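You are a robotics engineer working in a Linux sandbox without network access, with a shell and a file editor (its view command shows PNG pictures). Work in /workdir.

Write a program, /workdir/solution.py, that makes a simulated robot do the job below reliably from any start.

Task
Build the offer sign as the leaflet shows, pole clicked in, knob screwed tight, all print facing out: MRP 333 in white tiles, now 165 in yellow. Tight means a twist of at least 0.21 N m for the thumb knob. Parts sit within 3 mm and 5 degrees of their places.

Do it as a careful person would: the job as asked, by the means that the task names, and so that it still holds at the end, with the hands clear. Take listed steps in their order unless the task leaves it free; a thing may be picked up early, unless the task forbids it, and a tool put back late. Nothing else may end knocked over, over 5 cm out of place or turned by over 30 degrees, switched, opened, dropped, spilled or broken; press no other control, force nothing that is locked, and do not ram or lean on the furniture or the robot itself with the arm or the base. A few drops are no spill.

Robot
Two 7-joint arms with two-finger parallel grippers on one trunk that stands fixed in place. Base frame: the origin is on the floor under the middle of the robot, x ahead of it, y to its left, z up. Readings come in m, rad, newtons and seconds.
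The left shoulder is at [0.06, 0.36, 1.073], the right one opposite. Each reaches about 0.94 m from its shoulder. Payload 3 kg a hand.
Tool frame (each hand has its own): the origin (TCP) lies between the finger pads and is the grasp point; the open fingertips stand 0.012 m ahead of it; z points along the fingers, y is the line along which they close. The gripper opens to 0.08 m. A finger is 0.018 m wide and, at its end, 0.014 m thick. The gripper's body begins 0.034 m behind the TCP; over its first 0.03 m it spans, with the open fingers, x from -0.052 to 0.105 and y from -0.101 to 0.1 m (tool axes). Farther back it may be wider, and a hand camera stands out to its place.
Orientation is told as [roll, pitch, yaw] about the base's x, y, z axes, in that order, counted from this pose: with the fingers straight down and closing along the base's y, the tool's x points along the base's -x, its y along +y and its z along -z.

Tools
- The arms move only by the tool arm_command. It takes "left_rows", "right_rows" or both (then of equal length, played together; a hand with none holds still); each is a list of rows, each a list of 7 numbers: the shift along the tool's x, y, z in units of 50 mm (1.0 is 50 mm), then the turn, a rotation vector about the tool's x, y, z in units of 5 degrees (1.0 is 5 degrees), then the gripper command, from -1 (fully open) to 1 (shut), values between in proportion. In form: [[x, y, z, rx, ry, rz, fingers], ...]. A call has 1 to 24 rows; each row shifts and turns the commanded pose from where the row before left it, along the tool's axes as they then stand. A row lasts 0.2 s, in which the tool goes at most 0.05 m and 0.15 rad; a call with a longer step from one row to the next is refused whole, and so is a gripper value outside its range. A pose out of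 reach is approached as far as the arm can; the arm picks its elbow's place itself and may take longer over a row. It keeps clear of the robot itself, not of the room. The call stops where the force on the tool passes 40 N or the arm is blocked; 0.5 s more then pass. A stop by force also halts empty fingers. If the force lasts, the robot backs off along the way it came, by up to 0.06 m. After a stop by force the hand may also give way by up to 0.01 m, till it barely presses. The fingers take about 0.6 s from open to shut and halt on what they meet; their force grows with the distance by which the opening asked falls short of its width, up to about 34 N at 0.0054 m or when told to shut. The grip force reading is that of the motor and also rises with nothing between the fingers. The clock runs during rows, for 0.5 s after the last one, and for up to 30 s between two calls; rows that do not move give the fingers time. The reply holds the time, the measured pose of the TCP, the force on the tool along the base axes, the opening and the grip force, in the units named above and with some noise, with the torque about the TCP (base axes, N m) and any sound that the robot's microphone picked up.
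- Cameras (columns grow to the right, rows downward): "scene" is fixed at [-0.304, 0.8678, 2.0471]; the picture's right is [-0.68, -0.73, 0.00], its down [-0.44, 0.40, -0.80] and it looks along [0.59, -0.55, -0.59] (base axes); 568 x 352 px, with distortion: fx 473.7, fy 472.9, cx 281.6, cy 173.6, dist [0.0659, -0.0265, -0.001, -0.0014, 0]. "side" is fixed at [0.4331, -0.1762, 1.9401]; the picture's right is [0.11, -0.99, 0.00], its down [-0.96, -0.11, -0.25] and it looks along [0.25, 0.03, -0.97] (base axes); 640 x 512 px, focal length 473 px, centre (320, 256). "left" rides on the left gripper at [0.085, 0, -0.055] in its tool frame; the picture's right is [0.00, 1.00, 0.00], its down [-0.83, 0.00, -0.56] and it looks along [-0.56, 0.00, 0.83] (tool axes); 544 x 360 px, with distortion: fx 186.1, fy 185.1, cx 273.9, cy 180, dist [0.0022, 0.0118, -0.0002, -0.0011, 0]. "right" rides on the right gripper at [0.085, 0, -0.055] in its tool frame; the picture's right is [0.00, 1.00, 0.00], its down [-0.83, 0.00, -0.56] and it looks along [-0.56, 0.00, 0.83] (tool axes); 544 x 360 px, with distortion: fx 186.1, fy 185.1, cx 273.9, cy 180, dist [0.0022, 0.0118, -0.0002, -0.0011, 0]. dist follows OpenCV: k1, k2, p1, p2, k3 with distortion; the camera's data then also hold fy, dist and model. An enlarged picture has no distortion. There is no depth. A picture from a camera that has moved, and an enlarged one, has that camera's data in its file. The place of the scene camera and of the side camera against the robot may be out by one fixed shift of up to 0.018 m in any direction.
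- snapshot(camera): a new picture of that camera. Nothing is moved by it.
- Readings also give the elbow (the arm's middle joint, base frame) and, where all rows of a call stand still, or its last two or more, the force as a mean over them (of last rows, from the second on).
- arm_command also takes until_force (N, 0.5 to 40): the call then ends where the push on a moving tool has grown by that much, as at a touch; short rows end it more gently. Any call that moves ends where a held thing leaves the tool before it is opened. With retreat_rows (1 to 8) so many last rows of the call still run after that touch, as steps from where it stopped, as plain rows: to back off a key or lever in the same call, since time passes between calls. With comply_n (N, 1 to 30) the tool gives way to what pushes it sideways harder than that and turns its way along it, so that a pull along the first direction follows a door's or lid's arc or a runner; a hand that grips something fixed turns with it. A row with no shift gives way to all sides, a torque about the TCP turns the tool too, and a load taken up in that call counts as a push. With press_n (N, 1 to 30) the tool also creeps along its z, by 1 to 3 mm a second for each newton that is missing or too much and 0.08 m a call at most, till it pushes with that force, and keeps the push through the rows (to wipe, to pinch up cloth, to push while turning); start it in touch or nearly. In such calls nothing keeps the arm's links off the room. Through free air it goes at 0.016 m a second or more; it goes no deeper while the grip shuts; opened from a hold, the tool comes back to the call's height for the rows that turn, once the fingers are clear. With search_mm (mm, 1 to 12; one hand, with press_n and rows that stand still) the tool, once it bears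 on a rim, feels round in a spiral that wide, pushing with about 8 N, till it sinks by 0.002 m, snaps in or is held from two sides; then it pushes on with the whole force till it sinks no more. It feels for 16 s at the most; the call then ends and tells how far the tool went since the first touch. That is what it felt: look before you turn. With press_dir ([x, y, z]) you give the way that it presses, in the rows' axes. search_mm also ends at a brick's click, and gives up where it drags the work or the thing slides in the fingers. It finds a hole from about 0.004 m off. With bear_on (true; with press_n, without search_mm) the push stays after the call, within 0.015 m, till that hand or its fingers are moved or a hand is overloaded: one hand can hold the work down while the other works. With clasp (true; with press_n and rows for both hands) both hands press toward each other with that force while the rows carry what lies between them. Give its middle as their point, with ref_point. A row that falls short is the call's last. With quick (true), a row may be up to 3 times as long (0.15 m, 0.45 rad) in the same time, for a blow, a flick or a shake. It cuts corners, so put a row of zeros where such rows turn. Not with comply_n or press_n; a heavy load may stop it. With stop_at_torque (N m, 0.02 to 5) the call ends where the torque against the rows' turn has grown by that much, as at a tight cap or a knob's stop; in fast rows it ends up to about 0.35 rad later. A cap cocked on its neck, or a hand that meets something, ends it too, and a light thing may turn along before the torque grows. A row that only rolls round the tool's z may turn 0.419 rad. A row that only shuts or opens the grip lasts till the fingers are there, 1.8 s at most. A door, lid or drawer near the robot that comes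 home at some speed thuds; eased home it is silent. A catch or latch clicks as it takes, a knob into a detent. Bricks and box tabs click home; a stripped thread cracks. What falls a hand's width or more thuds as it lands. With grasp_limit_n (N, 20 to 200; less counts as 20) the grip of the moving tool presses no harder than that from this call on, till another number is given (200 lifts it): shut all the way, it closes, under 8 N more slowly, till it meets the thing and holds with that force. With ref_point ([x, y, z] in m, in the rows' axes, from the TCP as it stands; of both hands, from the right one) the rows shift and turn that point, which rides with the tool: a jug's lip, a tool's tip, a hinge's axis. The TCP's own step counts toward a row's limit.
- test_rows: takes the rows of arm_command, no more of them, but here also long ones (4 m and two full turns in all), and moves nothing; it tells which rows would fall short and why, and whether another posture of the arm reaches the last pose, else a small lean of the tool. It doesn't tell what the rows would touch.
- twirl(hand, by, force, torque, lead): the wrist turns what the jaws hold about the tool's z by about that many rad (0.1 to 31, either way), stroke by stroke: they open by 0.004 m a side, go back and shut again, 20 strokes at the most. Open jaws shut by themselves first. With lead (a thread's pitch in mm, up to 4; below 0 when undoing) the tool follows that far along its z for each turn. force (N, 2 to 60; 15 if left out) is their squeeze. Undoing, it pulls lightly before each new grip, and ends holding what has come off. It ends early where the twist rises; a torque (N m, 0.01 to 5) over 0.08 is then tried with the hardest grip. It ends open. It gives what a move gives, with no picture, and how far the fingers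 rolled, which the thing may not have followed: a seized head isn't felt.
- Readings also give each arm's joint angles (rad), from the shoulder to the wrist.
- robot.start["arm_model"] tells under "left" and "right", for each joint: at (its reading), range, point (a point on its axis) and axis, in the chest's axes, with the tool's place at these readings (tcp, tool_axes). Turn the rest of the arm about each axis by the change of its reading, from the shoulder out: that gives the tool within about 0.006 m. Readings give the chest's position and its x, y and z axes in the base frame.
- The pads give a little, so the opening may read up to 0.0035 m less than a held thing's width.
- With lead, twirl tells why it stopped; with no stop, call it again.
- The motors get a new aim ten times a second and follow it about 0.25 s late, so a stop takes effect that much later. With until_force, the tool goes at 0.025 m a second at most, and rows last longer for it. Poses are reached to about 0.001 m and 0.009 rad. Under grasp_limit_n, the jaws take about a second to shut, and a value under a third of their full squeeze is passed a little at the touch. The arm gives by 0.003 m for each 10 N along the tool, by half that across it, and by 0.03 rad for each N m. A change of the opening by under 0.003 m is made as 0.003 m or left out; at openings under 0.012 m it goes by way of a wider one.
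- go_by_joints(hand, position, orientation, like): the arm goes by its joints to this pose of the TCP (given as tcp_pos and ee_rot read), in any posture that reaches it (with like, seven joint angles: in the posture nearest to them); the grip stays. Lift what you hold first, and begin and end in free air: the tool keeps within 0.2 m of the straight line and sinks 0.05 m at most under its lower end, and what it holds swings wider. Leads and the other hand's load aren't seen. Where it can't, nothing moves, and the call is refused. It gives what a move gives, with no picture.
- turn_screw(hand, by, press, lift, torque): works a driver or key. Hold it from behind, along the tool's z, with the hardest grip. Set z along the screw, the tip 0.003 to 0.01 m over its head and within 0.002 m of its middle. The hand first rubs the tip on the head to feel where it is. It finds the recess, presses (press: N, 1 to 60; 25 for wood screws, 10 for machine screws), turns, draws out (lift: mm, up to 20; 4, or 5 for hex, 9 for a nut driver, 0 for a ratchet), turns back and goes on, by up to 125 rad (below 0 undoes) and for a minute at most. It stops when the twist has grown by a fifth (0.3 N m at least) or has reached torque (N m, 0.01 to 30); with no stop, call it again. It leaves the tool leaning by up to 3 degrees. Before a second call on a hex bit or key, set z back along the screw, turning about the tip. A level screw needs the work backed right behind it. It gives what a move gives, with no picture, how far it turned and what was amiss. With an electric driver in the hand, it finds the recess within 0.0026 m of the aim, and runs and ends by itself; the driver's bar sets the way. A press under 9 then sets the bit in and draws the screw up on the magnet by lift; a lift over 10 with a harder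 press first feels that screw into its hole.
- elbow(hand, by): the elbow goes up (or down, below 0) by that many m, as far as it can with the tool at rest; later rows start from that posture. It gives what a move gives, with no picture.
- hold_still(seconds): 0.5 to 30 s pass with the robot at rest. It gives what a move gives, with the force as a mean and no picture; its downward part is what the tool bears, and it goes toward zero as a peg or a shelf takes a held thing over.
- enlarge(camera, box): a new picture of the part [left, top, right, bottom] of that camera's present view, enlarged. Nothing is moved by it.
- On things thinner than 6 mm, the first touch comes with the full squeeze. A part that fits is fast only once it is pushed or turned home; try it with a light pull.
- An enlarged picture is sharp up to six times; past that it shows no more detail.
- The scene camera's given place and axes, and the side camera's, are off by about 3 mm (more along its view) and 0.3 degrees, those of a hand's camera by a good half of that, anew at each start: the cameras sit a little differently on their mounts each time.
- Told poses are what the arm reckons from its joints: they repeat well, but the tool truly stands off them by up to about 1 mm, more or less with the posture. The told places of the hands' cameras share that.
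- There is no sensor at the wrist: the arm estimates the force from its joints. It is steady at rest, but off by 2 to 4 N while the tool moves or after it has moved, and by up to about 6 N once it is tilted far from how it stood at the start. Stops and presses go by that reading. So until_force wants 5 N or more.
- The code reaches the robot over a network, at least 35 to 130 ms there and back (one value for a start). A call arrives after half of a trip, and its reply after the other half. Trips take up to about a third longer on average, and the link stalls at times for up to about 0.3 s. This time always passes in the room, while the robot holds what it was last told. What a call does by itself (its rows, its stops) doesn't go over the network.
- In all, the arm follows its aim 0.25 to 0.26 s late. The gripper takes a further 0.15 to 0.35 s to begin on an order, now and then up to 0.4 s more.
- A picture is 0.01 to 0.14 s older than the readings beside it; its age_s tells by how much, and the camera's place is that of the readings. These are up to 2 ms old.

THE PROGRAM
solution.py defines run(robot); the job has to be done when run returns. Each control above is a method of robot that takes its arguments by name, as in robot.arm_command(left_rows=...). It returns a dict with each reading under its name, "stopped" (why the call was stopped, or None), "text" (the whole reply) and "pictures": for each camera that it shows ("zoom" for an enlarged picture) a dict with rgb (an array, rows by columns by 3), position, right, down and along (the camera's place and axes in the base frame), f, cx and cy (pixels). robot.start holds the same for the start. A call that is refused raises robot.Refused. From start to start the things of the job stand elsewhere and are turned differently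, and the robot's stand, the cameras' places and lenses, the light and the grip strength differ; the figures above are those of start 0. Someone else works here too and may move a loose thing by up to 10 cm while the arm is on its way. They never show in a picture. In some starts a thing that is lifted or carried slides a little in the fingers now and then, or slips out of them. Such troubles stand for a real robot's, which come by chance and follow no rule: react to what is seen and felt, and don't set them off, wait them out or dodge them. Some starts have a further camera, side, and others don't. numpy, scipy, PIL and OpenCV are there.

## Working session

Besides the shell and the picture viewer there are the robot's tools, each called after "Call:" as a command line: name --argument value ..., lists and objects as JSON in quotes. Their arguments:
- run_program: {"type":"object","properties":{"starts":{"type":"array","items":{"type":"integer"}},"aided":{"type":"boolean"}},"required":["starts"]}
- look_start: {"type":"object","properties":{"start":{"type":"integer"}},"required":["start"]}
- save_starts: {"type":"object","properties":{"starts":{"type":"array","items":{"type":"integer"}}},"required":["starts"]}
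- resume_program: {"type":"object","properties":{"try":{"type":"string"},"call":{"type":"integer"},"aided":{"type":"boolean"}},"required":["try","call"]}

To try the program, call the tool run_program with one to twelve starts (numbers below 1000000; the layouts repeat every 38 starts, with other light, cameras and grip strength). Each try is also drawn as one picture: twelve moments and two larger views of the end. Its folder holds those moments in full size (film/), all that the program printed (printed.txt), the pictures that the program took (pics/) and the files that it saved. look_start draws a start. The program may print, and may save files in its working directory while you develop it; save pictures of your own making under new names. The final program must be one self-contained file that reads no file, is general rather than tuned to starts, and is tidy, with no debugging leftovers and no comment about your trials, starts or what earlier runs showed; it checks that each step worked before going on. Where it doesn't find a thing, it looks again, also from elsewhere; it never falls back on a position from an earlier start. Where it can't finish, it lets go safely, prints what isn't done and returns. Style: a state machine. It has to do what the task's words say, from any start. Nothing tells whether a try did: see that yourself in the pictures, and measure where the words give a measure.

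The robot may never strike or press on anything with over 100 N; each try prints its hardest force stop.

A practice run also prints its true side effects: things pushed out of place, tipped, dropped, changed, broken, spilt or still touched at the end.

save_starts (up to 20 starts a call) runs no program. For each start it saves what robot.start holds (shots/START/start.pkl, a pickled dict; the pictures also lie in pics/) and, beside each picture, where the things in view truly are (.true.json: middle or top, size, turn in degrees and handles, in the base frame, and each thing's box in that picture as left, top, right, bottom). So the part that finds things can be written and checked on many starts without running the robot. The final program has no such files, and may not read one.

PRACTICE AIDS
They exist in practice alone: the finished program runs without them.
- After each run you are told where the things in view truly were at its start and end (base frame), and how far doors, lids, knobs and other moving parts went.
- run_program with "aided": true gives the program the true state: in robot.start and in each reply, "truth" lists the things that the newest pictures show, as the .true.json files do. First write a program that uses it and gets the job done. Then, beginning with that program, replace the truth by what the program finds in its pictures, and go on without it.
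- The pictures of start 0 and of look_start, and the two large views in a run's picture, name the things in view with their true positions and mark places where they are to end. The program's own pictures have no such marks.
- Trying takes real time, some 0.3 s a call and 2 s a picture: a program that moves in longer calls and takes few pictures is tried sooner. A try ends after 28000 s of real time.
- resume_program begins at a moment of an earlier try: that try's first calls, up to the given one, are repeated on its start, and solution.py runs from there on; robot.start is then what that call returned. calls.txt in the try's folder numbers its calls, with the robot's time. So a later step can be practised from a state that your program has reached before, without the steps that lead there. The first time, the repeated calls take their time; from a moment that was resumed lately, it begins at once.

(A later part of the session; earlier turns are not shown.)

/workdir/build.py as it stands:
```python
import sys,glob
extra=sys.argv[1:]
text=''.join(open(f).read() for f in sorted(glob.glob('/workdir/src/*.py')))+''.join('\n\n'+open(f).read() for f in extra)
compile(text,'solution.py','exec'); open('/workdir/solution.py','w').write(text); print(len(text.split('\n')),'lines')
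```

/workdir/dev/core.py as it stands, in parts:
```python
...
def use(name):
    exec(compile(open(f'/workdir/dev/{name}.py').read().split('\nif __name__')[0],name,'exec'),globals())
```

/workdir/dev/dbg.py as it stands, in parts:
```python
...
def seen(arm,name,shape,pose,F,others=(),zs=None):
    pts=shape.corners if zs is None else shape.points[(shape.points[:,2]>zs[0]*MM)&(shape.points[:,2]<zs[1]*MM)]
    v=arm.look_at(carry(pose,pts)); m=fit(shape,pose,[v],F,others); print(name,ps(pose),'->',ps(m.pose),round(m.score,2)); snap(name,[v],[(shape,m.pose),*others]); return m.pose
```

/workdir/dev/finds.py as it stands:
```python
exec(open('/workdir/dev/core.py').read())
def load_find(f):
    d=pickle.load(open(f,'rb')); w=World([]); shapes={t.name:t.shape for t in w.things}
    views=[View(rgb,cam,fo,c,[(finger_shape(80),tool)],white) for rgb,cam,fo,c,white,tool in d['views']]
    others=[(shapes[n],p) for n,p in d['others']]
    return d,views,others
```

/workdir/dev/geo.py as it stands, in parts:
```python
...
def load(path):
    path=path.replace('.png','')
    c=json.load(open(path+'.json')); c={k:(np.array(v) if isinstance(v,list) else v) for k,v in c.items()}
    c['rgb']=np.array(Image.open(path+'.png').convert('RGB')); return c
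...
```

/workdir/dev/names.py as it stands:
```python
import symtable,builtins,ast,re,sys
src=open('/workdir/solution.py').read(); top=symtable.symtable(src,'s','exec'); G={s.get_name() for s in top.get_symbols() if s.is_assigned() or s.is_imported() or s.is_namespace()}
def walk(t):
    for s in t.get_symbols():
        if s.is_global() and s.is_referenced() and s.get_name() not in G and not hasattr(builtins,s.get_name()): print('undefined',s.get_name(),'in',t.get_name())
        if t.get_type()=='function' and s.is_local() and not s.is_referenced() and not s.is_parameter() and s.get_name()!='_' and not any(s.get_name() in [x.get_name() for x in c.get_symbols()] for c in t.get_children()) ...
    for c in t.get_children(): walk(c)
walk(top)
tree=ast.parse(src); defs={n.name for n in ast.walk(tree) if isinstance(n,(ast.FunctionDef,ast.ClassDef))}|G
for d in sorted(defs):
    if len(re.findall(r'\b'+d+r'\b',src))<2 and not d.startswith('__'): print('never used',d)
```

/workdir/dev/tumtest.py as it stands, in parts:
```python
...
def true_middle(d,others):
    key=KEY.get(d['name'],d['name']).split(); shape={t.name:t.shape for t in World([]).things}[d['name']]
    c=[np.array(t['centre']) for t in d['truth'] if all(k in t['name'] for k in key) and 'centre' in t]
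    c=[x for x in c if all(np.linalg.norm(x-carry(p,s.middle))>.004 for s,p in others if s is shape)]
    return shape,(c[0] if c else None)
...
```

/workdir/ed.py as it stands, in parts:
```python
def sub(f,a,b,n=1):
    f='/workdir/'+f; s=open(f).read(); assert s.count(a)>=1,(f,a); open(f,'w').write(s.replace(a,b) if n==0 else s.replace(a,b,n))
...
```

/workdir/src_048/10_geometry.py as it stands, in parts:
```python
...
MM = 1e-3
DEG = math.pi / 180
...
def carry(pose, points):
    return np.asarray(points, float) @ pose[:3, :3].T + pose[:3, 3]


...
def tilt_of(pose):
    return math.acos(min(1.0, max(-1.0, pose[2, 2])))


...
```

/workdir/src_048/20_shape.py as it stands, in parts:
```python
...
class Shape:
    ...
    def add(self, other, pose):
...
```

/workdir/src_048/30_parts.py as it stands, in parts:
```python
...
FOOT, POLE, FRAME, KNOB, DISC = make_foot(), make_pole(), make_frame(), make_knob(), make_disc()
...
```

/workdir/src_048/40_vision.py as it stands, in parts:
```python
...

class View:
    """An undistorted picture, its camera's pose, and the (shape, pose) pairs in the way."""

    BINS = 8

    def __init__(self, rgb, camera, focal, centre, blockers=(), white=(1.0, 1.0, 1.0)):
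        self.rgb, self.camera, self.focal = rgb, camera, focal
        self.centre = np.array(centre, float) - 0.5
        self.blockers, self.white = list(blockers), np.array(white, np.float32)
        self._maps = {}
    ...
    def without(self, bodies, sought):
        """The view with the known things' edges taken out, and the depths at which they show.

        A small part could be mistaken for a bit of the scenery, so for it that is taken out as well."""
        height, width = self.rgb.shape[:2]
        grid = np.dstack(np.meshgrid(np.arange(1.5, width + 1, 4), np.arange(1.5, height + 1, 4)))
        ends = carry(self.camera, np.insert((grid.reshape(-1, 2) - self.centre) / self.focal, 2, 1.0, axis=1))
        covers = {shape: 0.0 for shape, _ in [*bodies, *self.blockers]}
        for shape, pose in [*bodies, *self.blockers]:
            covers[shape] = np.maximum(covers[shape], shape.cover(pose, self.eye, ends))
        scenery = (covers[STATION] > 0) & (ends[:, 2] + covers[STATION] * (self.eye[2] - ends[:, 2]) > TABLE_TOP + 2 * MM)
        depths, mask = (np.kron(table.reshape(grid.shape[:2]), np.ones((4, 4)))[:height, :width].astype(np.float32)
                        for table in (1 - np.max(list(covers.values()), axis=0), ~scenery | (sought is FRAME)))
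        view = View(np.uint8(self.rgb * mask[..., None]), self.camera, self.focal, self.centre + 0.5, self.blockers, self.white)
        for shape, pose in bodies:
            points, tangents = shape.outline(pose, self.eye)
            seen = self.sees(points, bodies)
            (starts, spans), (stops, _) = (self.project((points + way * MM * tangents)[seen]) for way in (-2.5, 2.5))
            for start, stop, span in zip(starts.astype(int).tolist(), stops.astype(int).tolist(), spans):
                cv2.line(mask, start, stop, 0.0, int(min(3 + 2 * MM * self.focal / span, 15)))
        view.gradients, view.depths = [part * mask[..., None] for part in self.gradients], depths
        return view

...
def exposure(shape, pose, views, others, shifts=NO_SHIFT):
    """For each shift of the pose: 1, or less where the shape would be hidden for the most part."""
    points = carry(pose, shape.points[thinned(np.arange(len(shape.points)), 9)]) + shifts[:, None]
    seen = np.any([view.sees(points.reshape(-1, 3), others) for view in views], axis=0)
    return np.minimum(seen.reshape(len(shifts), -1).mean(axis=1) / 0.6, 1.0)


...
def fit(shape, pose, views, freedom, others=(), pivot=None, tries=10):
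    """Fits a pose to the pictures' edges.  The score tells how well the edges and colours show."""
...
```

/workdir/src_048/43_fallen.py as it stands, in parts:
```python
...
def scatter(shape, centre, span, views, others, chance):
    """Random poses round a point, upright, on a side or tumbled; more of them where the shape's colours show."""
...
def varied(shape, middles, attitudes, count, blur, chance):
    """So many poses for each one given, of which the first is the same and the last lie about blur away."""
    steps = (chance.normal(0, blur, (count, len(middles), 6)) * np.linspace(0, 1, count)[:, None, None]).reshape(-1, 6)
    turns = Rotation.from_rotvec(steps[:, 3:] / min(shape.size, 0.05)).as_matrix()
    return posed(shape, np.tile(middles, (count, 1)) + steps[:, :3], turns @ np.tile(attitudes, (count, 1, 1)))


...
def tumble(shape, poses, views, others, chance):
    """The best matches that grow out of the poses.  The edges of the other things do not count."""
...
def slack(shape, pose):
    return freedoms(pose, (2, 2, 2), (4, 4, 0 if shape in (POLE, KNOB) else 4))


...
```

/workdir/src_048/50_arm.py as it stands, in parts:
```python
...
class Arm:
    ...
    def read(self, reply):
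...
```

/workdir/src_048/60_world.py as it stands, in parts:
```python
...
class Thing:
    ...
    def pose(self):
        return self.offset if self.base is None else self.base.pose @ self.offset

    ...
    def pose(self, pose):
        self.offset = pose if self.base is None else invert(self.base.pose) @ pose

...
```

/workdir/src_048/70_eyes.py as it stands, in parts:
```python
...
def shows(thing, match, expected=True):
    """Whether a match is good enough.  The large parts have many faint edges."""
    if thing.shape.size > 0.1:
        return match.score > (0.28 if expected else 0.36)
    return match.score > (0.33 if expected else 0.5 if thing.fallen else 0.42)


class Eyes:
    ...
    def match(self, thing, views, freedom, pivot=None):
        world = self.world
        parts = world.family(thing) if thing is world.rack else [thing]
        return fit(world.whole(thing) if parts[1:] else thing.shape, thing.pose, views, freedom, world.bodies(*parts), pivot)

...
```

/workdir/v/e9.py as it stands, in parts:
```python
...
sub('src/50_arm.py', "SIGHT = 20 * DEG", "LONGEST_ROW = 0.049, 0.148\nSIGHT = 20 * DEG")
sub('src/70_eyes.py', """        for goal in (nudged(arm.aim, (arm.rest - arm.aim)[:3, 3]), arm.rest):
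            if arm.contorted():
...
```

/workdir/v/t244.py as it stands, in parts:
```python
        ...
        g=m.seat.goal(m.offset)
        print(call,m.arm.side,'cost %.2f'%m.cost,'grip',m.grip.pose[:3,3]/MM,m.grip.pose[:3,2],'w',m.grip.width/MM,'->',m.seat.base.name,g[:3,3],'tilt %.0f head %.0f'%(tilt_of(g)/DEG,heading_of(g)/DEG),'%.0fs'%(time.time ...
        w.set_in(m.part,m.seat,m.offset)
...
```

```bash
cd /workdir && cat dev/tumrate.py dev/tumtest.py dev/core.py | head -90
```

```text
exec(open('/workdir/dev/core.py').read()); use('tumtest')
part=int(sys.argv[1]); seen=set(); jobs=[]
for f in sorted(glob.glob('runs/03[46]_*/tum*.pkl')+glob.glob('runs/033_*/tum0[1-5].pkl')):
    if int(f.split('tum')[1][:-4])>14: continue
    d=pickle.load(open(f,'rb'))
    if not d.get('far'): continue
    try: d,views,others=load_find(f)
    except Exception: continue
    shape,c=true_middle(d,others)
    if c is None or abs(c-d['target'])[:2].max()>.18 or c[2]<.8: continue
    key=(f.split('/')[1],d['name'],*(c//.02))
    if key in seen: continue
    seen.add(key); jobs.append(f)
out=[]; t0=time.time()
for f in jobs[part::2]:
    d,views,others=load_find(f); shape,c=true_middle(d,others); ch=np.random.default_rng(1)
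    ms=tumble(shape,scatter(shape,d['target'],.18,views,others,ch),views,others,ch); tried=[]; res='MISS'
    for m in ms:
        p=carry(m.pose,shape.middle)
        if m.score>.21 and all(np.linalg.norm(p-t)>.03 for t in tried):
            tried.append(p)
            if np.linalg.norm(p-c)<.02: res=str(len(tried)); break
    out.append('%s:%s:%s'%(f.split('/')[1].replace('_start','/'),d['name'][:5],res))
print(' '.join(out),'%.0fs'%(time.time()-t0))
exec(open('/workdir/dev/finds.py').read())
import sys,time
KEY={'pole':'sign pole','frame':'sign frame','knob':'thumb knob','disc':'offer disc'}
def true_middle(d,others):
    key=KEY.get(d['name'],d['name']).split(); shape={t.name:t.shape for t in World([]).things}[d['name']]
    c=[np.array(t['centre']) for t in d['truth'] if all(k in t['name'] for k in key) and 'centre' in t]
    c=[x for x in c if all(np.linalg.norm(x-carry(p,s.middle))>.004 for s,p in others if s is shape)]
    return shape,(c[0] if c else None)
if __name__=='__main__':
  for f in sys.argv[1:]:
    d,views,others=load_find(f); shape,c=true_middle(d,others)
    if not d['far'] or c is None or abs(c-d['target'])[:2].max()>.2: continue
    t0=time.time(); ch=np.random.default_rng(1); ms=tumble(shape,scatter(shape,d['target'],.18,views,others,ch),views,others,ch)
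    print(f[5:],d['name'],(c/MM).round(0),'off',((c-d['target'])[:2]/MM).round(0),' '.join('%.2f(%.0f)'%(m.score,np.linalg.norm(carry(m.pose,shape.middle)-c)/MM) for m in ms),'%.0fs'%(time.time()-t0),flush=True)
# loads the src modules into one namespace for offline work
import glob,json,pickle,os
from PIL import Image,ImageDraw
for _f in sorted(glob.glob('/workdir/src/*.py')):
    exec(compile(open(_f).read(),_f,'exec'),globals())
np.set_printoptions(precision=2,suppress=True,linewidth=160)
def cam_of(c):
    T=np.eye(4); T[:3,:3]=Rotation.from_matrix(np.array([c['right'],c['down'],c['along']]).T).as_matrix(); T[:3,3]=c['position']; return T
def loadv(path,C=np.eye(4),**kw):
    path=path.replace('.png','');c=json.load(open(path+'.json'))
    return View(np.array(Image.open(path+'.png').convert('RGB')),cam_of(c)@C,c['f'],(c['cx'],c['cy']),**kw)
def overlay(view,items,k=2,gain=1.0):
    im=cv2.resize(np.clip(view.rgb*float(gain),0,255).astype(np.uint8),None,fx=k,fy=k,interpolation=cv2.INTER_CUBIC)
    for shape,pose in items:
        p,t=shape.outline(pose,view.eye); s=view.sees(p,items)
        for u in view.project(p[s])[0]:
            cv2.circle(im,tuple(int(round(((x+0.5)*k-0.5)*16)) for x in u),int(8*k),(255,60,255),-1,cv2.LINE_AA,4)
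    return im
def tool_of(r,h):
    T=np.eye(4); T[:3,:3]=Rotation.from_euler('xyz',r[h+'_ee_rot']).as_matrix()@np.diag([-1.,1,-1]); T[:3,3]=r[h+'_tcp_pos']; return T
def mount_of(start,h):
    d=pickle.load(open(f'/workdir/shots/{start}/start.pkl','rb'))
    return invert(tool_of(d,h))@cam_of(d['pictures'][h])
def rectify(view,pose,axis,level,us,vs,k=8,gain=1.0,grid=10):
    """picture of the plane coordinate[axis]=level of the pose; us,vs ranges in mm; second axis points up"""
    U,V=np.meshgrid(np.arange(us[0],us[1],1/k),np.arange(vs[1],vs[0],-1/k))
    p=np.insert(np.stack([U,V],-1),axis,level,axis=2)*MM
    px=view.project(carry(pose,p))[0].astype(np.float32)
    im=cv2.remap(np.clip(view.rgb*float(gain),0,255).astype(np.uint8),px,None,cv2.INTER_CUBIC)
    if grid:
        for u in range(int(math.ceil(us[0]/grid))*grid,int(us[1]),grid):
            for v in range(int(math.ceil(vs[0]/grid))*grid,int(vs[1]),grid): cv2.circle(im,(int((u-us[0])*k),int((vs[1]-v)*k)),1,(255,0,255),-1)
            cv2.putText(im,str(u),(int((u-us[0])*k)-8,10),0,.35,(255,255,0))
        for v in range(int(math.ceil(vs[0]/grid))*grid,int(vs[1]),grid): cv2.putText(im,str(v),(0,int((vs[1]-v)*k)+3),0,.35,(255,255,0))
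    return im
def use(name):
    exec(compile(open(f'/workdir/dev/{name}.py').read().split('\nif __name__')[0],name,'exec'),globals())
```

```bash
cd /workdir && cat > v/texp.py <<'EOF'
exec(open('/workdir/dev/core.py').read()); use('tumtest')
part=int(sys.argv[1]); seen=set(); jobs=[]
for f in sorted(glob.glob('runs/04[3479]_*/tum*.pkl')):
    if int(f.split('tum')[1][:-4])>14: continue
    d=pickle.load(open(f,'rb'))
    if not d.get('far'): continue
    try: d,views,others=load_find(f)
    except Exception: continue
    shape,c=true_middle(d,others)
    if c is None or abs(c-d['target'])[:2].max()>.18 or c[2]<.8: continue
    key=(f.split('/')[1],d['name'],*(c//.02))
    if key in seen: continue
    seen.add(key); jobs.append(f)
jobs=jobs[::-1]; t0=time.time()
for f in jobs[part::2]:
    if time.time()-t0>480: break
    d,views,others=load_find(f); shape,c=true_middle(d,others); ch=np.random.default_rng(1)
    ms=tumble(shape,scatter(shape,d['target'],.18,views,others,ch),views,others,ch)
    print(f[5:].replace('_start','/').replace('.pkl',''),d['name'][:6],' '.join('%s%.2f/%.1f'%('*' if np.linalg.norm(carry(m.pose,shape.middle)-c)<.02 else '',m.score,exposure(shape,m.pose,views,others)[0]) for m in ms[:6]),flush=True)
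print(len(jobs))
EOF
(python3 v/texp.py 0 > v/texp0.txt 2>&1 & python3 v/texp.py 1 > v/texp1.txt 2>&1; wait); cat v/texp0.txt v/texp1.txt
```

```text
049/263/tum03 white  *0.74/1.0 0.32/1.0 0.34/1.0 0.20/1.0 0.17/1.0 0.17/0.9
049/261/tum05 white  *0.48/1.0 0.36/1.0 0.35/1.0 0.35/1.0 0.30/1.0 0.30/1.0
049/261/tum01 frame *0.38/1.0 *0.38/1.0 *0.38/1.0 *0.38/1.0 *0.38/1.0 *0.38/1.0
049/255/tum03 yellow *0.56/1.0 *0.55/1.0
047/249/tum09 name p *0.61/1.0 *0.61/1.0 *0.61/1.0 *0.60/1.0 *0.60/1.0
047/249/tum03 white  *0.60/1.0 *0.56/1.0 *0.49/1.0
047/247/tum01 pole *0.59/1.0 0.39/1.0 0.28/1.0 0.19/1.0 0.18/1.0 0.16/1.0
047/246/tum01 pole *0.51/1.0 *0.51/1.0 *0.51/1.0
047/244/tum01 frame *0.50/1.0 *0.50/1.0 *0.50/1.0
044/235/tum01 frame *0.42/1.0 *0.41/1.0 *0.41/1.0 *0.33/1.0
044/228/tum01 yellow *0.49/1.0 *0.50/1.0 *0.46/1.0
043/198/tum05 name p *0.67/1.0 *0.66/1.0 *0.68/1.0 *0.65/1.0 *0.65/1.0
043/198/tum01 yellow *0.55/1.0 *0.55/1.0 *0.54/1.0 *0.55/1.0 *0.47/1.0 *0.48/1.0
043/197/tum05 yellow *0.56/1.0 *0.56/1.0 *0.56/1.0 *0.54/1.0 *0.54/1.0
043/197/tum01 yellow *0.44/0.9 *0.43/0.9 *0.40/1.0 *0.40/1.0 *0.42/1.0 *0.33/1.0
043/196/tum11 yellow *0.52/1.0 *0.51/1.0
043/196/tum05 yellow *0.75/1.0 *0.74/1.0 *0.74/1.0
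043/196/tum01 yellow *0.51/1.0 *0.36/1.0 0.26/1.0 0.21/1.0 0.21/1.0 0.26/0.6
043/195/tum07 yellow *0.83/1.0 *0.83/1.0 *0.83/1.0 *0.82/1.0
043/195/tum01 knob *0.49/1.0 0.19/1.0 0.17/1.0 0.18/1.0 0.15/1.0 0.17/1.0
043/194/tum03 yellow 0.68/1.0 0.68/1.0 0.66/1.0
043/193/tum07 yellow *0.37/0.7 *0.34/0.9 *0.33/0.7 *0.32/0.7 *0.30/0.9 *0.26/1.0
043/193/tum03 yellow *0.84/0.9 *0.84/0.9 *0.84/0.9 *0.84/1.0
043/192/tum13 white  *0.54/1.0 *0.54/1.0 *0.53/1.0 0.29/1.0 0.29/1.0 0.30/1.0
043/192/tum09 yellow 0.68/1.0 *0.67/1.0
043/192/tum05 yellow *0.35/1.0 *0.31/1.0 *0.31/1.0 *0.31/1.0 *0.29/1.0
043/191/tum09 white  0.38/1.0 0.34/1.0 0.33/1.0 0.29/1.0 0.32/1.0 0.28/1.0
043/191/tum01 pole 0.22/1.0 0.21/1.0 0.17/1.0 0.19/1.0 0.19/1.0 0.18/1.0
043/190/tum01 frame *0.39/1.0 *0.39/1.0 *0.39/1.0 *0.39/1.0 *0.38/1.0
57
049/263/tum01 yellow *0.58/1.0 *0.58/1.0 *0.58/1.0
049/261/tum03 white  *0.45/1.0 *0.34/1.0 *0.33/1.0 0.41/1.0 0.39/1.0 0.36/1.0
049/256/tum01 knob 0.44/0.6 0.44/0.7 0.46/0.6 0.39/0.6 0.39/0.9 0.41/0.6
049/255/tum01 yellow *0.77/1.0 *0.76/1.0 *0.76/1.0 *0.75/1.0 *0.75/1.0 *0.75/1.0
047/249/tum05 white  0.32/1.0 *0.26/1.0 0.32/1.0 0.30/1.0 0.29/1.0 0.23/1.0
047/249/tum01 white  *0.57/1.0 0.40/1.0 0.34/1.0 0.33/1.0 0.30/1.0 0.29/1.0
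047/246/tum03 pole *0.62/1.0 0.54/1.0 0.40/1.0 0.40/1.0 0.33/1.0 0.27/1.0
047/244/tum03 frame *0.46/1.0 *0.46/1.0 *0.46/1.0 *0.46/1.0
044/238/tum01 yellow *0.72/0.9 0.39/0.2 0.13/0.9 0.14/0.9 0.13/1.0 0.12/1.0
044/233/tum01 yellow *0.58/0.9 0.22/0.9 0.18/1.0 0.16/1.0 0.16/1.0 0.15/1.0
043/198/tum07 disc *0.62/1.0 *0.59/1.0 *0.59/1.0
043/198/tum03 name p *0.56/1.0 *0.56/1.0 *0.56/1.0 *0.56/1.0 *0.55/1.0
043/197/tum07 white  *0.48/0.7 *0.44/1.0 0.36/1.0 0.31/1.0 0.29/1.0 0.27/1.0
043/197/tum03 yellow *0.42/1.0 *0.41/0.9 *0.41/0.9 *0.32/0.9 *0.31/0.9
043/196/tum13 yellow *0.53/1.0 *0.53/1.0 *0.53/1.0 *0.52/1.0 *0.47/1.0
043/196/tum09 yellow *0.54/1.0 *0.54/1.0 *0.54/1.0
043/196/tum03 yellow *0.60/1.0 *0.53/1.0
043/195/tum09 white  *0.53/1.0 0.34/1.0 0.30/1.0 0.25/1.0 0.33/1.0 0.29/1.0
043/195/tum03 yellow *0.58/1.0 *0.57/1.0
043/194/tum05 white  0.30/1.0 0.29/1.0 0.29/1.0 0.28/1.0 0.29/1.0 0.27/1.0
043/194/tum01 yellow *0.48/1.0
043/193/tum05 yellow *0.81/0.6 *0.81/0.6 0.16/1.0 0.11/1.0 0.13/1.0 0.13/1.0
043/193/tum01 yellow *0.64/1.0 *0.64/1.0 *0.64/1.0
043/192/tum11 white  *0.34/1.0 0.33/1.0 *0.27/1.0 0.32/1.0 0.31/1.0 *0.24/1.0
043/192/tum07 yellow *0.63/1.0 *0.63/1.0 0.58/1.0 0.57/1.0 0.58/1.0 0.29/1.0
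043/192/tum01 pole *0.62/1.0 0.50/1.0 0.49/1.0 0.48/1.0 0.47/1.0 0.47/1.0
043/191/tum07 yellow *0.56/1.0 *0.56/1.0 *0.56/1.0 *0.56/1.0 *0.44/1.0
043/190/tum03 white  *0.35/1.0 0.22/1.0 0.21/1.0 0.21/1.0 0.17/1.0 0.14/1.0
57
```

```bash
cd /workdir && cat > v/e10.py <<'EOF'
from ed import *
sub('src/40_vision.py','''        view = View(np.uint8(self.rgb * mask[..., None]), self.camera, self.focal, self.centre + 0.5, self.blockers, self.white)
''','''        rgb = np.where(mask[..., None] > 0, self.rgb, np.uint8(NO_PART_COLOUR))
        view = View(rgb, self.camera, self.focal, self.centre + 0.5, self.blockers, self.white)
''')
sub('src/40_vision.py','''class View:
    """An undistorted''','''NO_PART_COLOUR = (0, 60, 255)


class View:
    """An undistorted''')
EOF
cat > v/tknob.py <<'EOF'
exec(open('/workdir/dev/core.py').read()); use('tumtest')
part=int(sys.argv[1]); seen=set(); jobs=[]
for f in sorted(glob.glob('runs/0[34]*_*/tum*.pkl')):
    if int(f.split('tum')[1][:-4])>14: continue
    d=pickle.load(open(f,'rb'))
    if not d.get('far') or d['name']!='knob': continue
    try: d,views,others=load_find(f)
    except Exception: continue
    shape,c=true_middle(d,others)
    if c is None or abs(c-d['target'])[:2].max()>.18 or c[2]<.8: continue
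    key=(f.split('/')[1],d['name'],*(c//.02))
    if key in seen and '256' not in f: continue
    seen.add(key); jobs.append(f)
jobs=jobs[::-1]; t0=time.time()
for f in jobs[part::2]:
    if time.time()-t0>250: break
    d,views,others=load_find(f); shape,c=true_middle(d,others); ch=np.random.default_rng(1)
    ms=tumble(shape,scatter(shape,d['target'],.18,views,others,ch),views,others,ch)
    print(f[5:].replace('_start','/').replace('.pkl',''),d['name'][:6],' '.join('%s%.2f/%.1f'%('*' if np.linalg.norm(carry(m.pose,shape.middle)-c)<.02 else '',m.score,exposure(shape,m.pose,views,others)[0]) for m in ms[:6]),flush=True)
print(len(jobs))
EOF
(python3 v/tknob.py 0 > v/tk0.txt 2>&1 & python3 v/tknob.py 1 > v/tk1.txt 2>&1; wait); cat v/tk0.txt v/tk1.txt; PYTHONPATH=. python3 v/e10.py; echo NEW; (python3 v/tknob.py 0 > v/tk0.txt 2>&1 & python3 v/tknob.py 1 > v/tk1.txt 2>&1; wait); cat v/tk0.txt v/tk1.txt
```

```text
049/256/tum13 knob 0.37/1.0 0.38/1.0 0.22/1.0 0.21/1.0 0.22/1.0 0.19/1.0
049/256/tum07 knob 0.44/0.6 0.30/1.0 0.31/1.0 0.28/1.0 0.24/1.0 0.23/1.0
049/256/tum01 knob 0.44/0.6 0.44/0.7 0.46/0.6 0.39/0.6 0.39/0.9 0.41/0.6
036/132/tum01 knob 0.31/1.0 0.17/1.0 0.17/1.0 0.16/1.0 0.17/1.0 0.16/0.9
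036/117/tum03 knob *0.35/1.0 *0.35/1.0
033/19/tum01 knob *0.47/1.0
11
049/256/tum09 knob 0.32/1.0 0.25/1.0 0.23/1.0 0.21/1.0 0.26/0.9 0.20/1.0
049/256/tum03 knob 0.39/1.0 0.37/1.0 0.36/1.0 0.34/1.0 0.29/1.0 0.21/1.0
043/195/tum01 knob *0.49/1.0 0.19/1.0 0.17/1.0 0.18/1.0 0.15/1.0 0.17/1.0
036/121/tum08 knob 0.25/0.6 *0.23/0.7 *0.22/1.0 *0.18/1.0 0.16/0.4 0.13/1.0
034/87/tum01 knob 0.29/0.4 0.27/0.4 0.20/1.0 0.18/1.0 0.19/1.0 0.19/0.9
11
NEW
049/256/tum13 knob 0.21/1.0 0.20/1.0 0.20/1.0 0.18/1.0 0.20/1.0 0.21/1.0
049/256/tum07 knob 0.23/1.0 0.18/1.0 0.18/1.0 0.19/1.0 0.20/1.0 0.19/1.0
049/256/tum01 knob 0.27/1.0 0.28/1.0 0.25/1.0 0.24/1.0 0.20/1.0 0.22/1.0
036/132/tum01 knob *0.42/1.0 *0.42/1.0 0.21/1.0 0.22/0.7 0.16/1.0 0.14/0.7
036/117/tum03 knob *0.38/1.0 *0.34/1.0
033/19/tum01 knob *0.47/1.0 *0.47/1.0
11
049/256/tum09 knob 0.25/1.0 0.24/1.0 0.22/1.0 0.21/1.0 0.25/1.0 0.19/1.0
049/256/tum03 knob 0.21/1.0 0.21/1.0 0.21/1.0 0.18/1.0 0.18/1.0 0.18/1.0
043/195/tum01 knob 0.20/1.0 *0.14/1.0 0.15/1.0 *0.14/1.0 0.16/1.0 0.16/1.0
036/121/tum08 knob *0.27/1.0 0.19/1.0 *0.15/1.0 0.15/1.0 0.15/1.0 0.13/1.0
034/87/tum01 knob 0.24/1.0 0.22/0.9 0.20/0.9 0.16/0.9 0.20/1.0 0.18/1.0
11
```

```bash
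cd /workdir && cat > v/tk2.py <<'EOF'
exec(open('/workdir/dev/core.py').read()); use('tumtest')
for f in sys.argv[1:]:
    d,views,others=load_find(f); shape,c=true_middle(d,others); ch=np.random.default_rng(1); pose=d['first']
    poses = varied(shape, carry(pose, [shape.middle]), pose[None, :3, :3], 12000, 15 * MM, ch)
    ms=tumble(shape,poses,views,others,ch)
    m=fit(shape, ms[0].pose, views, slack(shape, ms[0].pose) / 2, others)
    print(f[5:],d['name'],'final %.2f exp %.1f'%(m.score,exposure(shape,m.pose,views,others)[0]),' '.join('%s%.2f/%.1f'%('*' if c is not None and np.linalg.norm(carry(m.pose,shape.middle)-c)<.02 else '',m.score,exposure(shape,m.pose,views,others)[0]) for m in ms[:4]),flush=True)
EOF
python3 v/tk2.py runs/049_start256/tum{02,04,06,08,10,12,14,15,16,28,29,31}.pkl; grep -n "KNOB *=" -A14 src/30_parts.py | head -40
```

```text
049_start256/tum02.pkl knob final 0.35 exp 1.0 0.33/1.0 0.24/1.0 0.35/1.0 0.36/1.0
049_start256/tum04.pkl knob final 0.31 exp 1.0 0.29/1.0 0.30/1.0 0.29/1.0 0.29/1.0
049_start256/tum06.pkl knob final 0.27 exp 1.0 0.26/1.0 0.28/1.0 0.32/1.0 0.23/1.0
049_start256/tum08.pkl knob final 0.28 exp 1.0 0.34/1.0 0.25/1.0 0.26/1.0 0.21/1.0
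049_start256/tum10.pkl knob final 0.32 exp 1.0 0.32/1.0 0.35/1.0 0.31/1.0 0.33/1.0
049_start256/tum12.pkl knob final 0.34 exp 1.0 0.34/1.0 0.32/1.0 0.31/1.0 0.33/1.0
049_start256/tum14.pkl knob final 0.37 exp 1.0 0.32/1.0 0.30/1.0 0.30/1.0 0.27/1.0
049_start256/tum15.pkl knob final 0.37 exp 1.0 0.37/1.0 0.37/1.0 0.37/1.0 0.36/1.0
049_start256/tum16.pkl knob final 0.40 exp 1.0 0.40/0.9 0.42/1.0 0.39/1.0 0.39/1.0
049_start256/tum28.pkl knob final 0.50 exp 1.0 *0.50/1.0 0.16/1.0
049_start256/tum29.pkl knob final 0.50 exp 1.0 *0.50/1.0
049_start256/tum31.pkl knob final 0.52 exp 1.0 *0.52/1.0 0.15/1.0
```

```bash
cd /workdir && cat > v/tk3.py <<'EOF'
exec(open('/workdir/dev/core.py').read()); use('tumtest')
jobs=[]
for f in sorted(glob.glob('runs/0[34]*_*/tum*.pkl')):
    d=pickle.load(open(f,'rb'))
    if not d.get('far',True) and d['name']=='knob' and 'first' in d: jobs.append(f)
print(len(jobs)); t0=time.time()
for f in jobs[::-1][int(sys.argv[1])::2]:
    if time.time()-t0>400: break
    try: d,views,others=load_find(f)
    except Exception: continue
    shape,c=true_middle(d,others); ch=np.random.default_rng(1); pose=d['first']
    poses = varied(shape, carry(pose, [shape.middle]), pose[None, :3, :3], 12000, 15 * MM, ch)
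    ms=tumble(shape,poses,views,others,ch)
    if not ms: continue
    m=fit(shape, ms[0].pose, views, slack(shape, ms[0].pose) / 2, others)
    true=c is not None and np.linalg.norm(carry(m.pose,shape.middle)-c)<.02
    if true or m.score>.33: print(f[5:-4].replace('_start','/'),'TRUE' if true else 'false','%.2f'%m.score,len(views),'tilt %.0f'%(tilt_of(m.pose)/DEG),(carry(m.pose,shape.middle)/MM).round(0),flush=True)
EOF
(python3 v/tk3.py 0 > v/tk0.txt 2>&1 & python3 v/tk3.py 1 > v/tk1.txt 2>&1; wait); sort -k2,3 v/tk0.txt v/tk1.txt
```

```text
245
245
049/256/tum28 TRUE 0.50 3 tilt 0 [ 805. -286.  896.]
049/256/tum29 TRUE 0.50 3 tilt 0 [ 805. -286.  896.]
049/256/tum31 TRUE 0.52 3 tilt 0 [ 805. -286.  896.]
043/195/tum02 TRUE 0.59 3 tilt 0 [ 698. -233.  896.]
036/132/tum02 TRUE 0.63 3 tilt 0 [ 711. -249.  897.]
043/200/tum06 false 0.33 3 tilt 134 [506.  33. 910.]
043/200/tum45 false 0.33 3 tilt 111 [591. 271. 890.]
043/200/tum107 false 0.34 3 tilt 85 [670. 328. 886.]
043/200/tum117 false 0.34 3 tilt 118 [588. 272. 896.]
043/200/tum133 false 0.34 3 tilt 54 [ 575. -118.  903.]
043/200/tum21 false 0.34 3 tilt 52 [535. 496. 960.]
043/200/tum27 false 0.34 3 tilt 77 [671. 328. 887.]
043/200/tum93 false 0.34 3 tilt 53 [638. 504. 903.]
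043/200/tum96 false 0.34 3 tilt 121 [656. 273. 902.]
049/256/tum12 false 0.34 2 tilt 39 [ 978. -111.  891.]
043/200/tum109 false 0.35 3 tilt 77 [668. 433. 899.]
043/200/tum57 false 0.35 3 tilt 118 [589. 503. 894.]
043/200/tum73 false 0.35 3 tilt 52 [642. 498. 898.]
043/200/tum80 false 0.35 3 tilt 78 [669. 288. 896.]
043/200/tum83 false 0.35 3 tilt 94 [725.  38. 905.]
049/256/tum02 false 0.35 2 tilt 38 [ 987. -172.  902.]
043/200/tum64 false 0.36 3 tilt 85 [669. 321. 890.]
043/200/tum87 false 0.36 3 tilt 60 [ 750. -249.  891.]
043/200/tum99 false 0.36 3 tilt 118 [589. 330. 895.]
043/200/tum131 false 0.37 1 tilt 147 [ 910. -471.  894.]
049/256/tum14 false 0.37 2 tilt 141 [1012. -153.  895.]
049/256/tum15 false 0.37 2 tilt 29 [ 944. -284.  902.]
043/200/tum135 false 0.38 3 tilt 111 [ 564. -270.  934.]
043/200/tum70 false 0.38 3 tilt 42 [606. 418. 927.]
043/200/tum94 false 0.38 3 tilt 118 [588. 332. 895.]
043/200/tum17 false 0.39 3 tilt 91 [669. 407. 916.]
043/200/tum47 false 0.39 3 tilt 119 [538. 501. 958.]
043/200/tum98 false 0.39 3 tilt 119 [590. 383. 891.]
043/200/tum134 false 0.40 3 tilt 38 [ 868. -214.  909.]
043/200/tum48 false 0.40 3 tilt 40 [554. 333. 904.]
043/200/tum60 false 0.40 3 tilt 118 [589. 275. 894.]
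049/256/tum16 false 0.40 2 tilt 29 [ 978. -334.  884.]
049/256/tum26 false 0.40 3 tilt 85 [740. 269. 937.]
043/200/tum120 false 0.41 3 tilt 118 [590. 330. 892.]
043/200/tum22 false 0.41 3 tilt 119 [588. 332. 895.]
043/200/tum31 false 0.41 3 tilt 117 [591. 441. 891.]
043/200/tum43 false 0.42 3 tilt 118 [592. 273. 888.]
043/200/tum91 false 0.42 3 tilt 118 [590. 273. 892.]
049/256/tum25 false 0.42 3 tilt 87 [742. 263. 923.]
043/200/tum58 false 0.43 3 tilt 111 [594. 489. 882.]
043/200/tum02 false 0.44 3 tilt 122 [ 583. -107.  891.]
043/200/tum104 false 0.44 3 tilt 84 [642. 441. 913.]
043/200/tum76 false 0.47 3 tilt 84 [643. 444. 905.]
043/200/tum19 false 0.49 3 tilt 116 [592. 441. 888.]
043/200/tum103 false 0.52 3 tilt 118 [592. 503. 888.]
043/200/tum68 false 0.65 3 tilt 112 [595. 446. 880.]
```

```bash
cd /workdir && grep -c NO_PART_COLOUR src/40_vision.py && cat > v/e11.py <<'EOF'
from ed import *
sub('src/70_eyes.py','''    """Whether a match is good enough.  The large parts have many faint edges."""
''','''    """Whether a match is good enough.  A large part has many faint edges, and a tumbled one many look-alikes."""
''')
sub('src/70_eyes.py','''    return match.score > (0.33 if expected else 0.5 if thing.fallen else 0.42)
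''','''    tumbled = thing.fallen and not (thing.shape is KNOB and abs(match.pose[2, 2]) > 0.99)
    return match.score > (0.33 if expected else 0.5 if tumbled else 0.42)
''')
EOF
PYTHONPATH=. python3 v/e11.py; ls runs/049_start256 | grep state | tr '\n' ' '; python3 mkres.py 049_start256:182:3
```

```text
2
state0004.pkl state0010.pkl state0016.pkl state0023.pkl state0028.pkl state0033.pkl state0037.pkl state0061.pkl state0066.pkl state0080.pkl state0085.pkl state0113.pkl state0114.pkl state0122.pkl state0132.pkl state0160.pkl state0161.pkl state0182.pkl state0194.pkl state0196.pkl state0206.pkl state0208.pkl state0218.pkl state0220.pkl state0230.pkl state0232.pkl state0242.pkl state0244.pkl state0254.pkl state0256.pkl state0388.pkl state0418.pkl state0433.pkl state0461.pkl state0469.pkl state0503.pkl state0532.pkl state0539.pkl state0572.pkl state0580.pkl state0608.pkl state0616.pkl state0647.pkl state0655.pkl state0685.pkl state0716.pkl state0724.pkl state0755.pkl state0756.pkl state0802.pkl state0803.pkl 3065 lines
```

Call:
resume_program --try "049_start256" --call 182 --aided true

```text
start 256: the program ran to its end; ended at 582 s after 57 calls; force stops 0; side effects: none; picture: runs/050_start256/film.png
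truly, at the start (base frame, m): sign foot middle [0.754, -0.007, 0.9], turned -85.0 degrees; sign frame middle [0.81, -0.244, 0.944], turned -90.0 degrees; name plate middle [0.691, -0.197, 0.906], turned -90.0 degrees; offer disc middle [0.712, -0.307, 0.929], turned -90.0 degrees; white number three tile middle [0.702, 0.399, 0.905], turned -90.0 degrees; white number three tile middle [0.702, 0.285, 0.905], turned -90.0 degrees; white number three tile middle [0.702, 0.171, 0.905], turned -90.0 degrees; yellow number one tile middle [0.758, 0.285, 0.914], turned -90.0 degrees; yellow number six tile middle [0.758, 0.171, 0.914], turned -90.0 degrees; yellow number five tile middle [0.758, 0.399, 0.914], turned -90.0 degrees; sign pole middle [0.847, -0.384, 0.974], turned -90.0 degrees; thumb knob middle [0.806, -0.485, 0.888], turned -56.0 degrees; white number two tile middle [0.702, 0.228, 0.905], turned -90.0 degrees; white number eight tile middle [0.702, 0.342, 0.905], turned -90.0 degrees; yellow number eight tile middle [0.758, 0.228, 0.914], turned -90.0 degrees; sign parts holder middle [0.766, -0.267, 0.895], turned -90.0 degrees
truly, at the end (base frame, m): sign foot middle [0.686, -0.011, 0.9], turned -85.0 degrees; sign frame middle [0.696, -0.011, 1.003], turned -85.0 degrees; name plate middle [0.691, -0.197, 0.906], turned -90.0 degrees; offer disc middle [0.712, -0.307, 0.929], turned -90.0 degrees; white number three tile middle [0.702, 0.399, 0.905], turned -90.0 degrees; white number three tile middle [0.702, 0.285, 0.905], turned -90.0 degrees; white number three tile middle [0.702, 0.171, 0.905], turned -90.0 degrees; yellow number one tile middle [0.758, 0.285, 0.914], turned -90.0 degrees; yellow number six tile middle [0.758, 0.171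, 0.914], turned -90.0 degrees; yellow number five tile middle [0.758, 0.399, 0.914], turned -90.0 degrees; sign pole middle [0.728, -0.007, 0.979], turned 5.0 degrees; thumb knob middle [0.728, -0.007, 1.073], turned -12.0 degrees; yellow number eight tile middle [0.758, 0.228, 0.914], turned -90.0 degrees; white number two tile middle [0.702, 0.228, 0.905], turned -90.0 degrees; sign parts holder middle [0.766, -0.267, 0.895], turned -90.0 degrees; sponge middle [0.935, -0.21, 0.892]
truly, parts that move: spray bottle trigger turns from 0 (shut) to 20 (open) degrees: -0 at the start, -0 to -0 on the way, -0 at the end
Not done: yellow 1 in the now row; yellow 6 in the now row; yellow 5 in the now row; white 3 in the MRP row; white 3 in the MRP row; white 3 in the MRP row; name plate in the frame; disc in the frame.
```

```bash
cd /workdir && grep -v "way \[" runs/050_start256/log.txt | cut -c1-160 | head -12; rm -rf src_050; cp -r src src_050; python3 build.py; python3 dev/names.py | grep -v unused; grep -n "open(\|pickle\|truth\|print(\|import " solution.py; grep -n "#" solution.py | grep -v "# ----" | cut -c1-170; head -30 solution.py
```

```text
#182 0s/209s search knob
      o001 tum01 far 3 0.40 0.24 0.26 0.26 at [ 804.3 -286.   895.9] y [-1.  -0.2  0. ] z [ 0. -0.  1.]  err [ 0.3  0.  -0.1] h123 tilt0 7s
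      o002 tum02 close 3 0.52 0.52 at [ 804.7 -286.3  896.2] y [-1.  -0.2  0. ] z [ 0. -0.  1.]  err [ 0.7 -0.3  0.2] h123 tilt0 3s
      look_round True 0.53  err [ 0.7 -0.3  0. ] h123 tilt0
#194 336s/239s approach right knob  lean 10 cost 1.11 -> frame
      o003 fit knob 0.62 moved [-0.   0.1  0.2] 0.0deg  err [ 0.6 -0.2  0.2] h123 tilt0 
      o004 fit knob 0.59 moved [ 0.3 -0.1  0.1] 0.0deg  err [ 0.9 -0.3  0.3] h123 tilt0 
#199 347s/245s grasp 
      gap 27.3
#204 353s/250s carry 
#207 360s/259s align 
      o005 fit frame 0.43 moved [ 0.5 -0.  -0.3] 0.8deg  err [ 0.9 -0.9  0.7] h0 tilt1 
2902 lines
3:import math
4:from collections import Counter, namedtuple
5:from contextlib import contextmanager, suppress
6:from functools import cached_property, lru_cache, partial
7:from itertools import combinations, islice, product
9:import cv2
10:import numpy as np
11:from scipy.sparse.csgraph import dijkstra
12:from scipy.spatial import ConvexHull
13:from scipy.spatial.transform import Rotation
2442:                print(f"Setback: {setback}.")
2446:        print("Not done: " + "; ".join(undone) + "." if undone else "The sign is built.")
2538:            print(f"The {thing.name} is nowhere to be seen.")
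17:# Geometry.  A pose is a 4x4 matrix.  Lengths are in m, but shapes are drawn in mm.
116:# Shapes: edges to be matched with pictures, coloured skin, and convex solids
117:# that hide things from a camera and stand in the way of a hand.
289:# The parts of the sign, their holders, the work station and the hand.
290:# Each part has its origin in the middle of its lower end.
511:# Vision: shapes are searched for in pictures and then fitted to their edges.
852:# A part that has fallen may lie in any attitude.  It is sought in several views at once.
856:# Where the print is on the front of a card: half its width, its lower end and its upper end, in mm.
1016:# The digits on the tiles.
1021:    ########## ...####... ..######.. #########. ...#####.. ########## ..######..
1022:    ########## .########. .########. #########. .########. ########## .########.
1023:    ########## .########. ########## #########. .########. ########## .###..###.
1024:    ...####### ####..#### .##...#### ###....... ###....##. ......#### ####..####
1025:    ...####### ......#### ......#### ###....... ###....... .....####. .###..###.
1026:    ...####### ......###. .....####. ########.. ###.####.. .....####. .########.
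1027:    ...####### .....####. ....####.. #########. #########. ....####.. .########.
1028:    ...####### .....###.. ....#####. ####..#### ########## ....####.. .########.
1029:    ...####### ....###... ......#### ......#### ####...### ...####... ####..####
1030:    ...####### ...####... ......#### ......#### ####...### ...####... ###....###
1031:    ...####### .#####.... ####..#### ####..#### ####..#### ..####.... ####..####
1032:    ...####### #########. ########## #########. .######### ..####.... ##########
1033:    ...####### ########## .########. .########. .########. .#####.... .########.
1034:    ...####### ########## ..######.. ..#####... ...####... .####..... ..#####...
1035:""".split()]).reshape(14, len(DIGITS), 10).transpose(1, 0, 2) == "#"
1060:# The arms: reach, motion, grip and the hands' cameras.
1127:    # Reach.  The first four also take stacks of poses.
1175:    # Motion
1312:    # Camera
1365:# The world as it is believed to be, and free ways through it.
1687:# Grips: the usual ones, and makeshifts for parts that have fallen.
1694:# pose: the tool in the part's axes.  short: how far above the end of a slot the part has to be let go.
1695:# feel: how far past the pose the fingertips feel for what the part lies on.
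1786:# Plans: which arm moves a part with which grip, and where it stops on the way.
1791:# offset: the part's end pose in the axes of the seat's base.  With no seat the part is just laid on the table.
2068:# Looking: where to stand, how to find a thing, and how to measure it.
2073:# How far a thing may stand off its believed pose: mm along, and degrees about, the base axes.
2405:# The job: a state machine.  Each state does one thing and gives the next one.
2410:# How many mm beside its measured place a part is tried, after it has met the rim so many times.
2466:    # Getting ready
2587:    # Moving a part
2769:    # Making a part fast
2854:    # Setbacks and the end
"""Builds the offer sign as its leaflet shows."""

import math
from collections import Counter, namedtuple
from contextlib import contextmanager, suppress
from functools import cached_property, lru_cache, partial
from itertools import combinations, islice, product

import cv2
import numpy as np
from scipy.sparse.csgraph import dijkstra
from scipy.spatial import ConvexHull
from scipy.spatial.transform import Rotation


# ---------------------------------------------------------------------------
# Geometry.  A pose is a 4x4 matrix.  Lengths are in m, but shapes are drawn in mm.
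# ---------------------------------------------------------------------------

MM = 1e-3
DEG = math.pi / 180
EX, EY, EZ = np.eye(3)


def shift(x=0.0, y=0.0, z=0.0):
    pose = np.eye(4)
    pose[:3, 3] = x, y, z
    return pose
```

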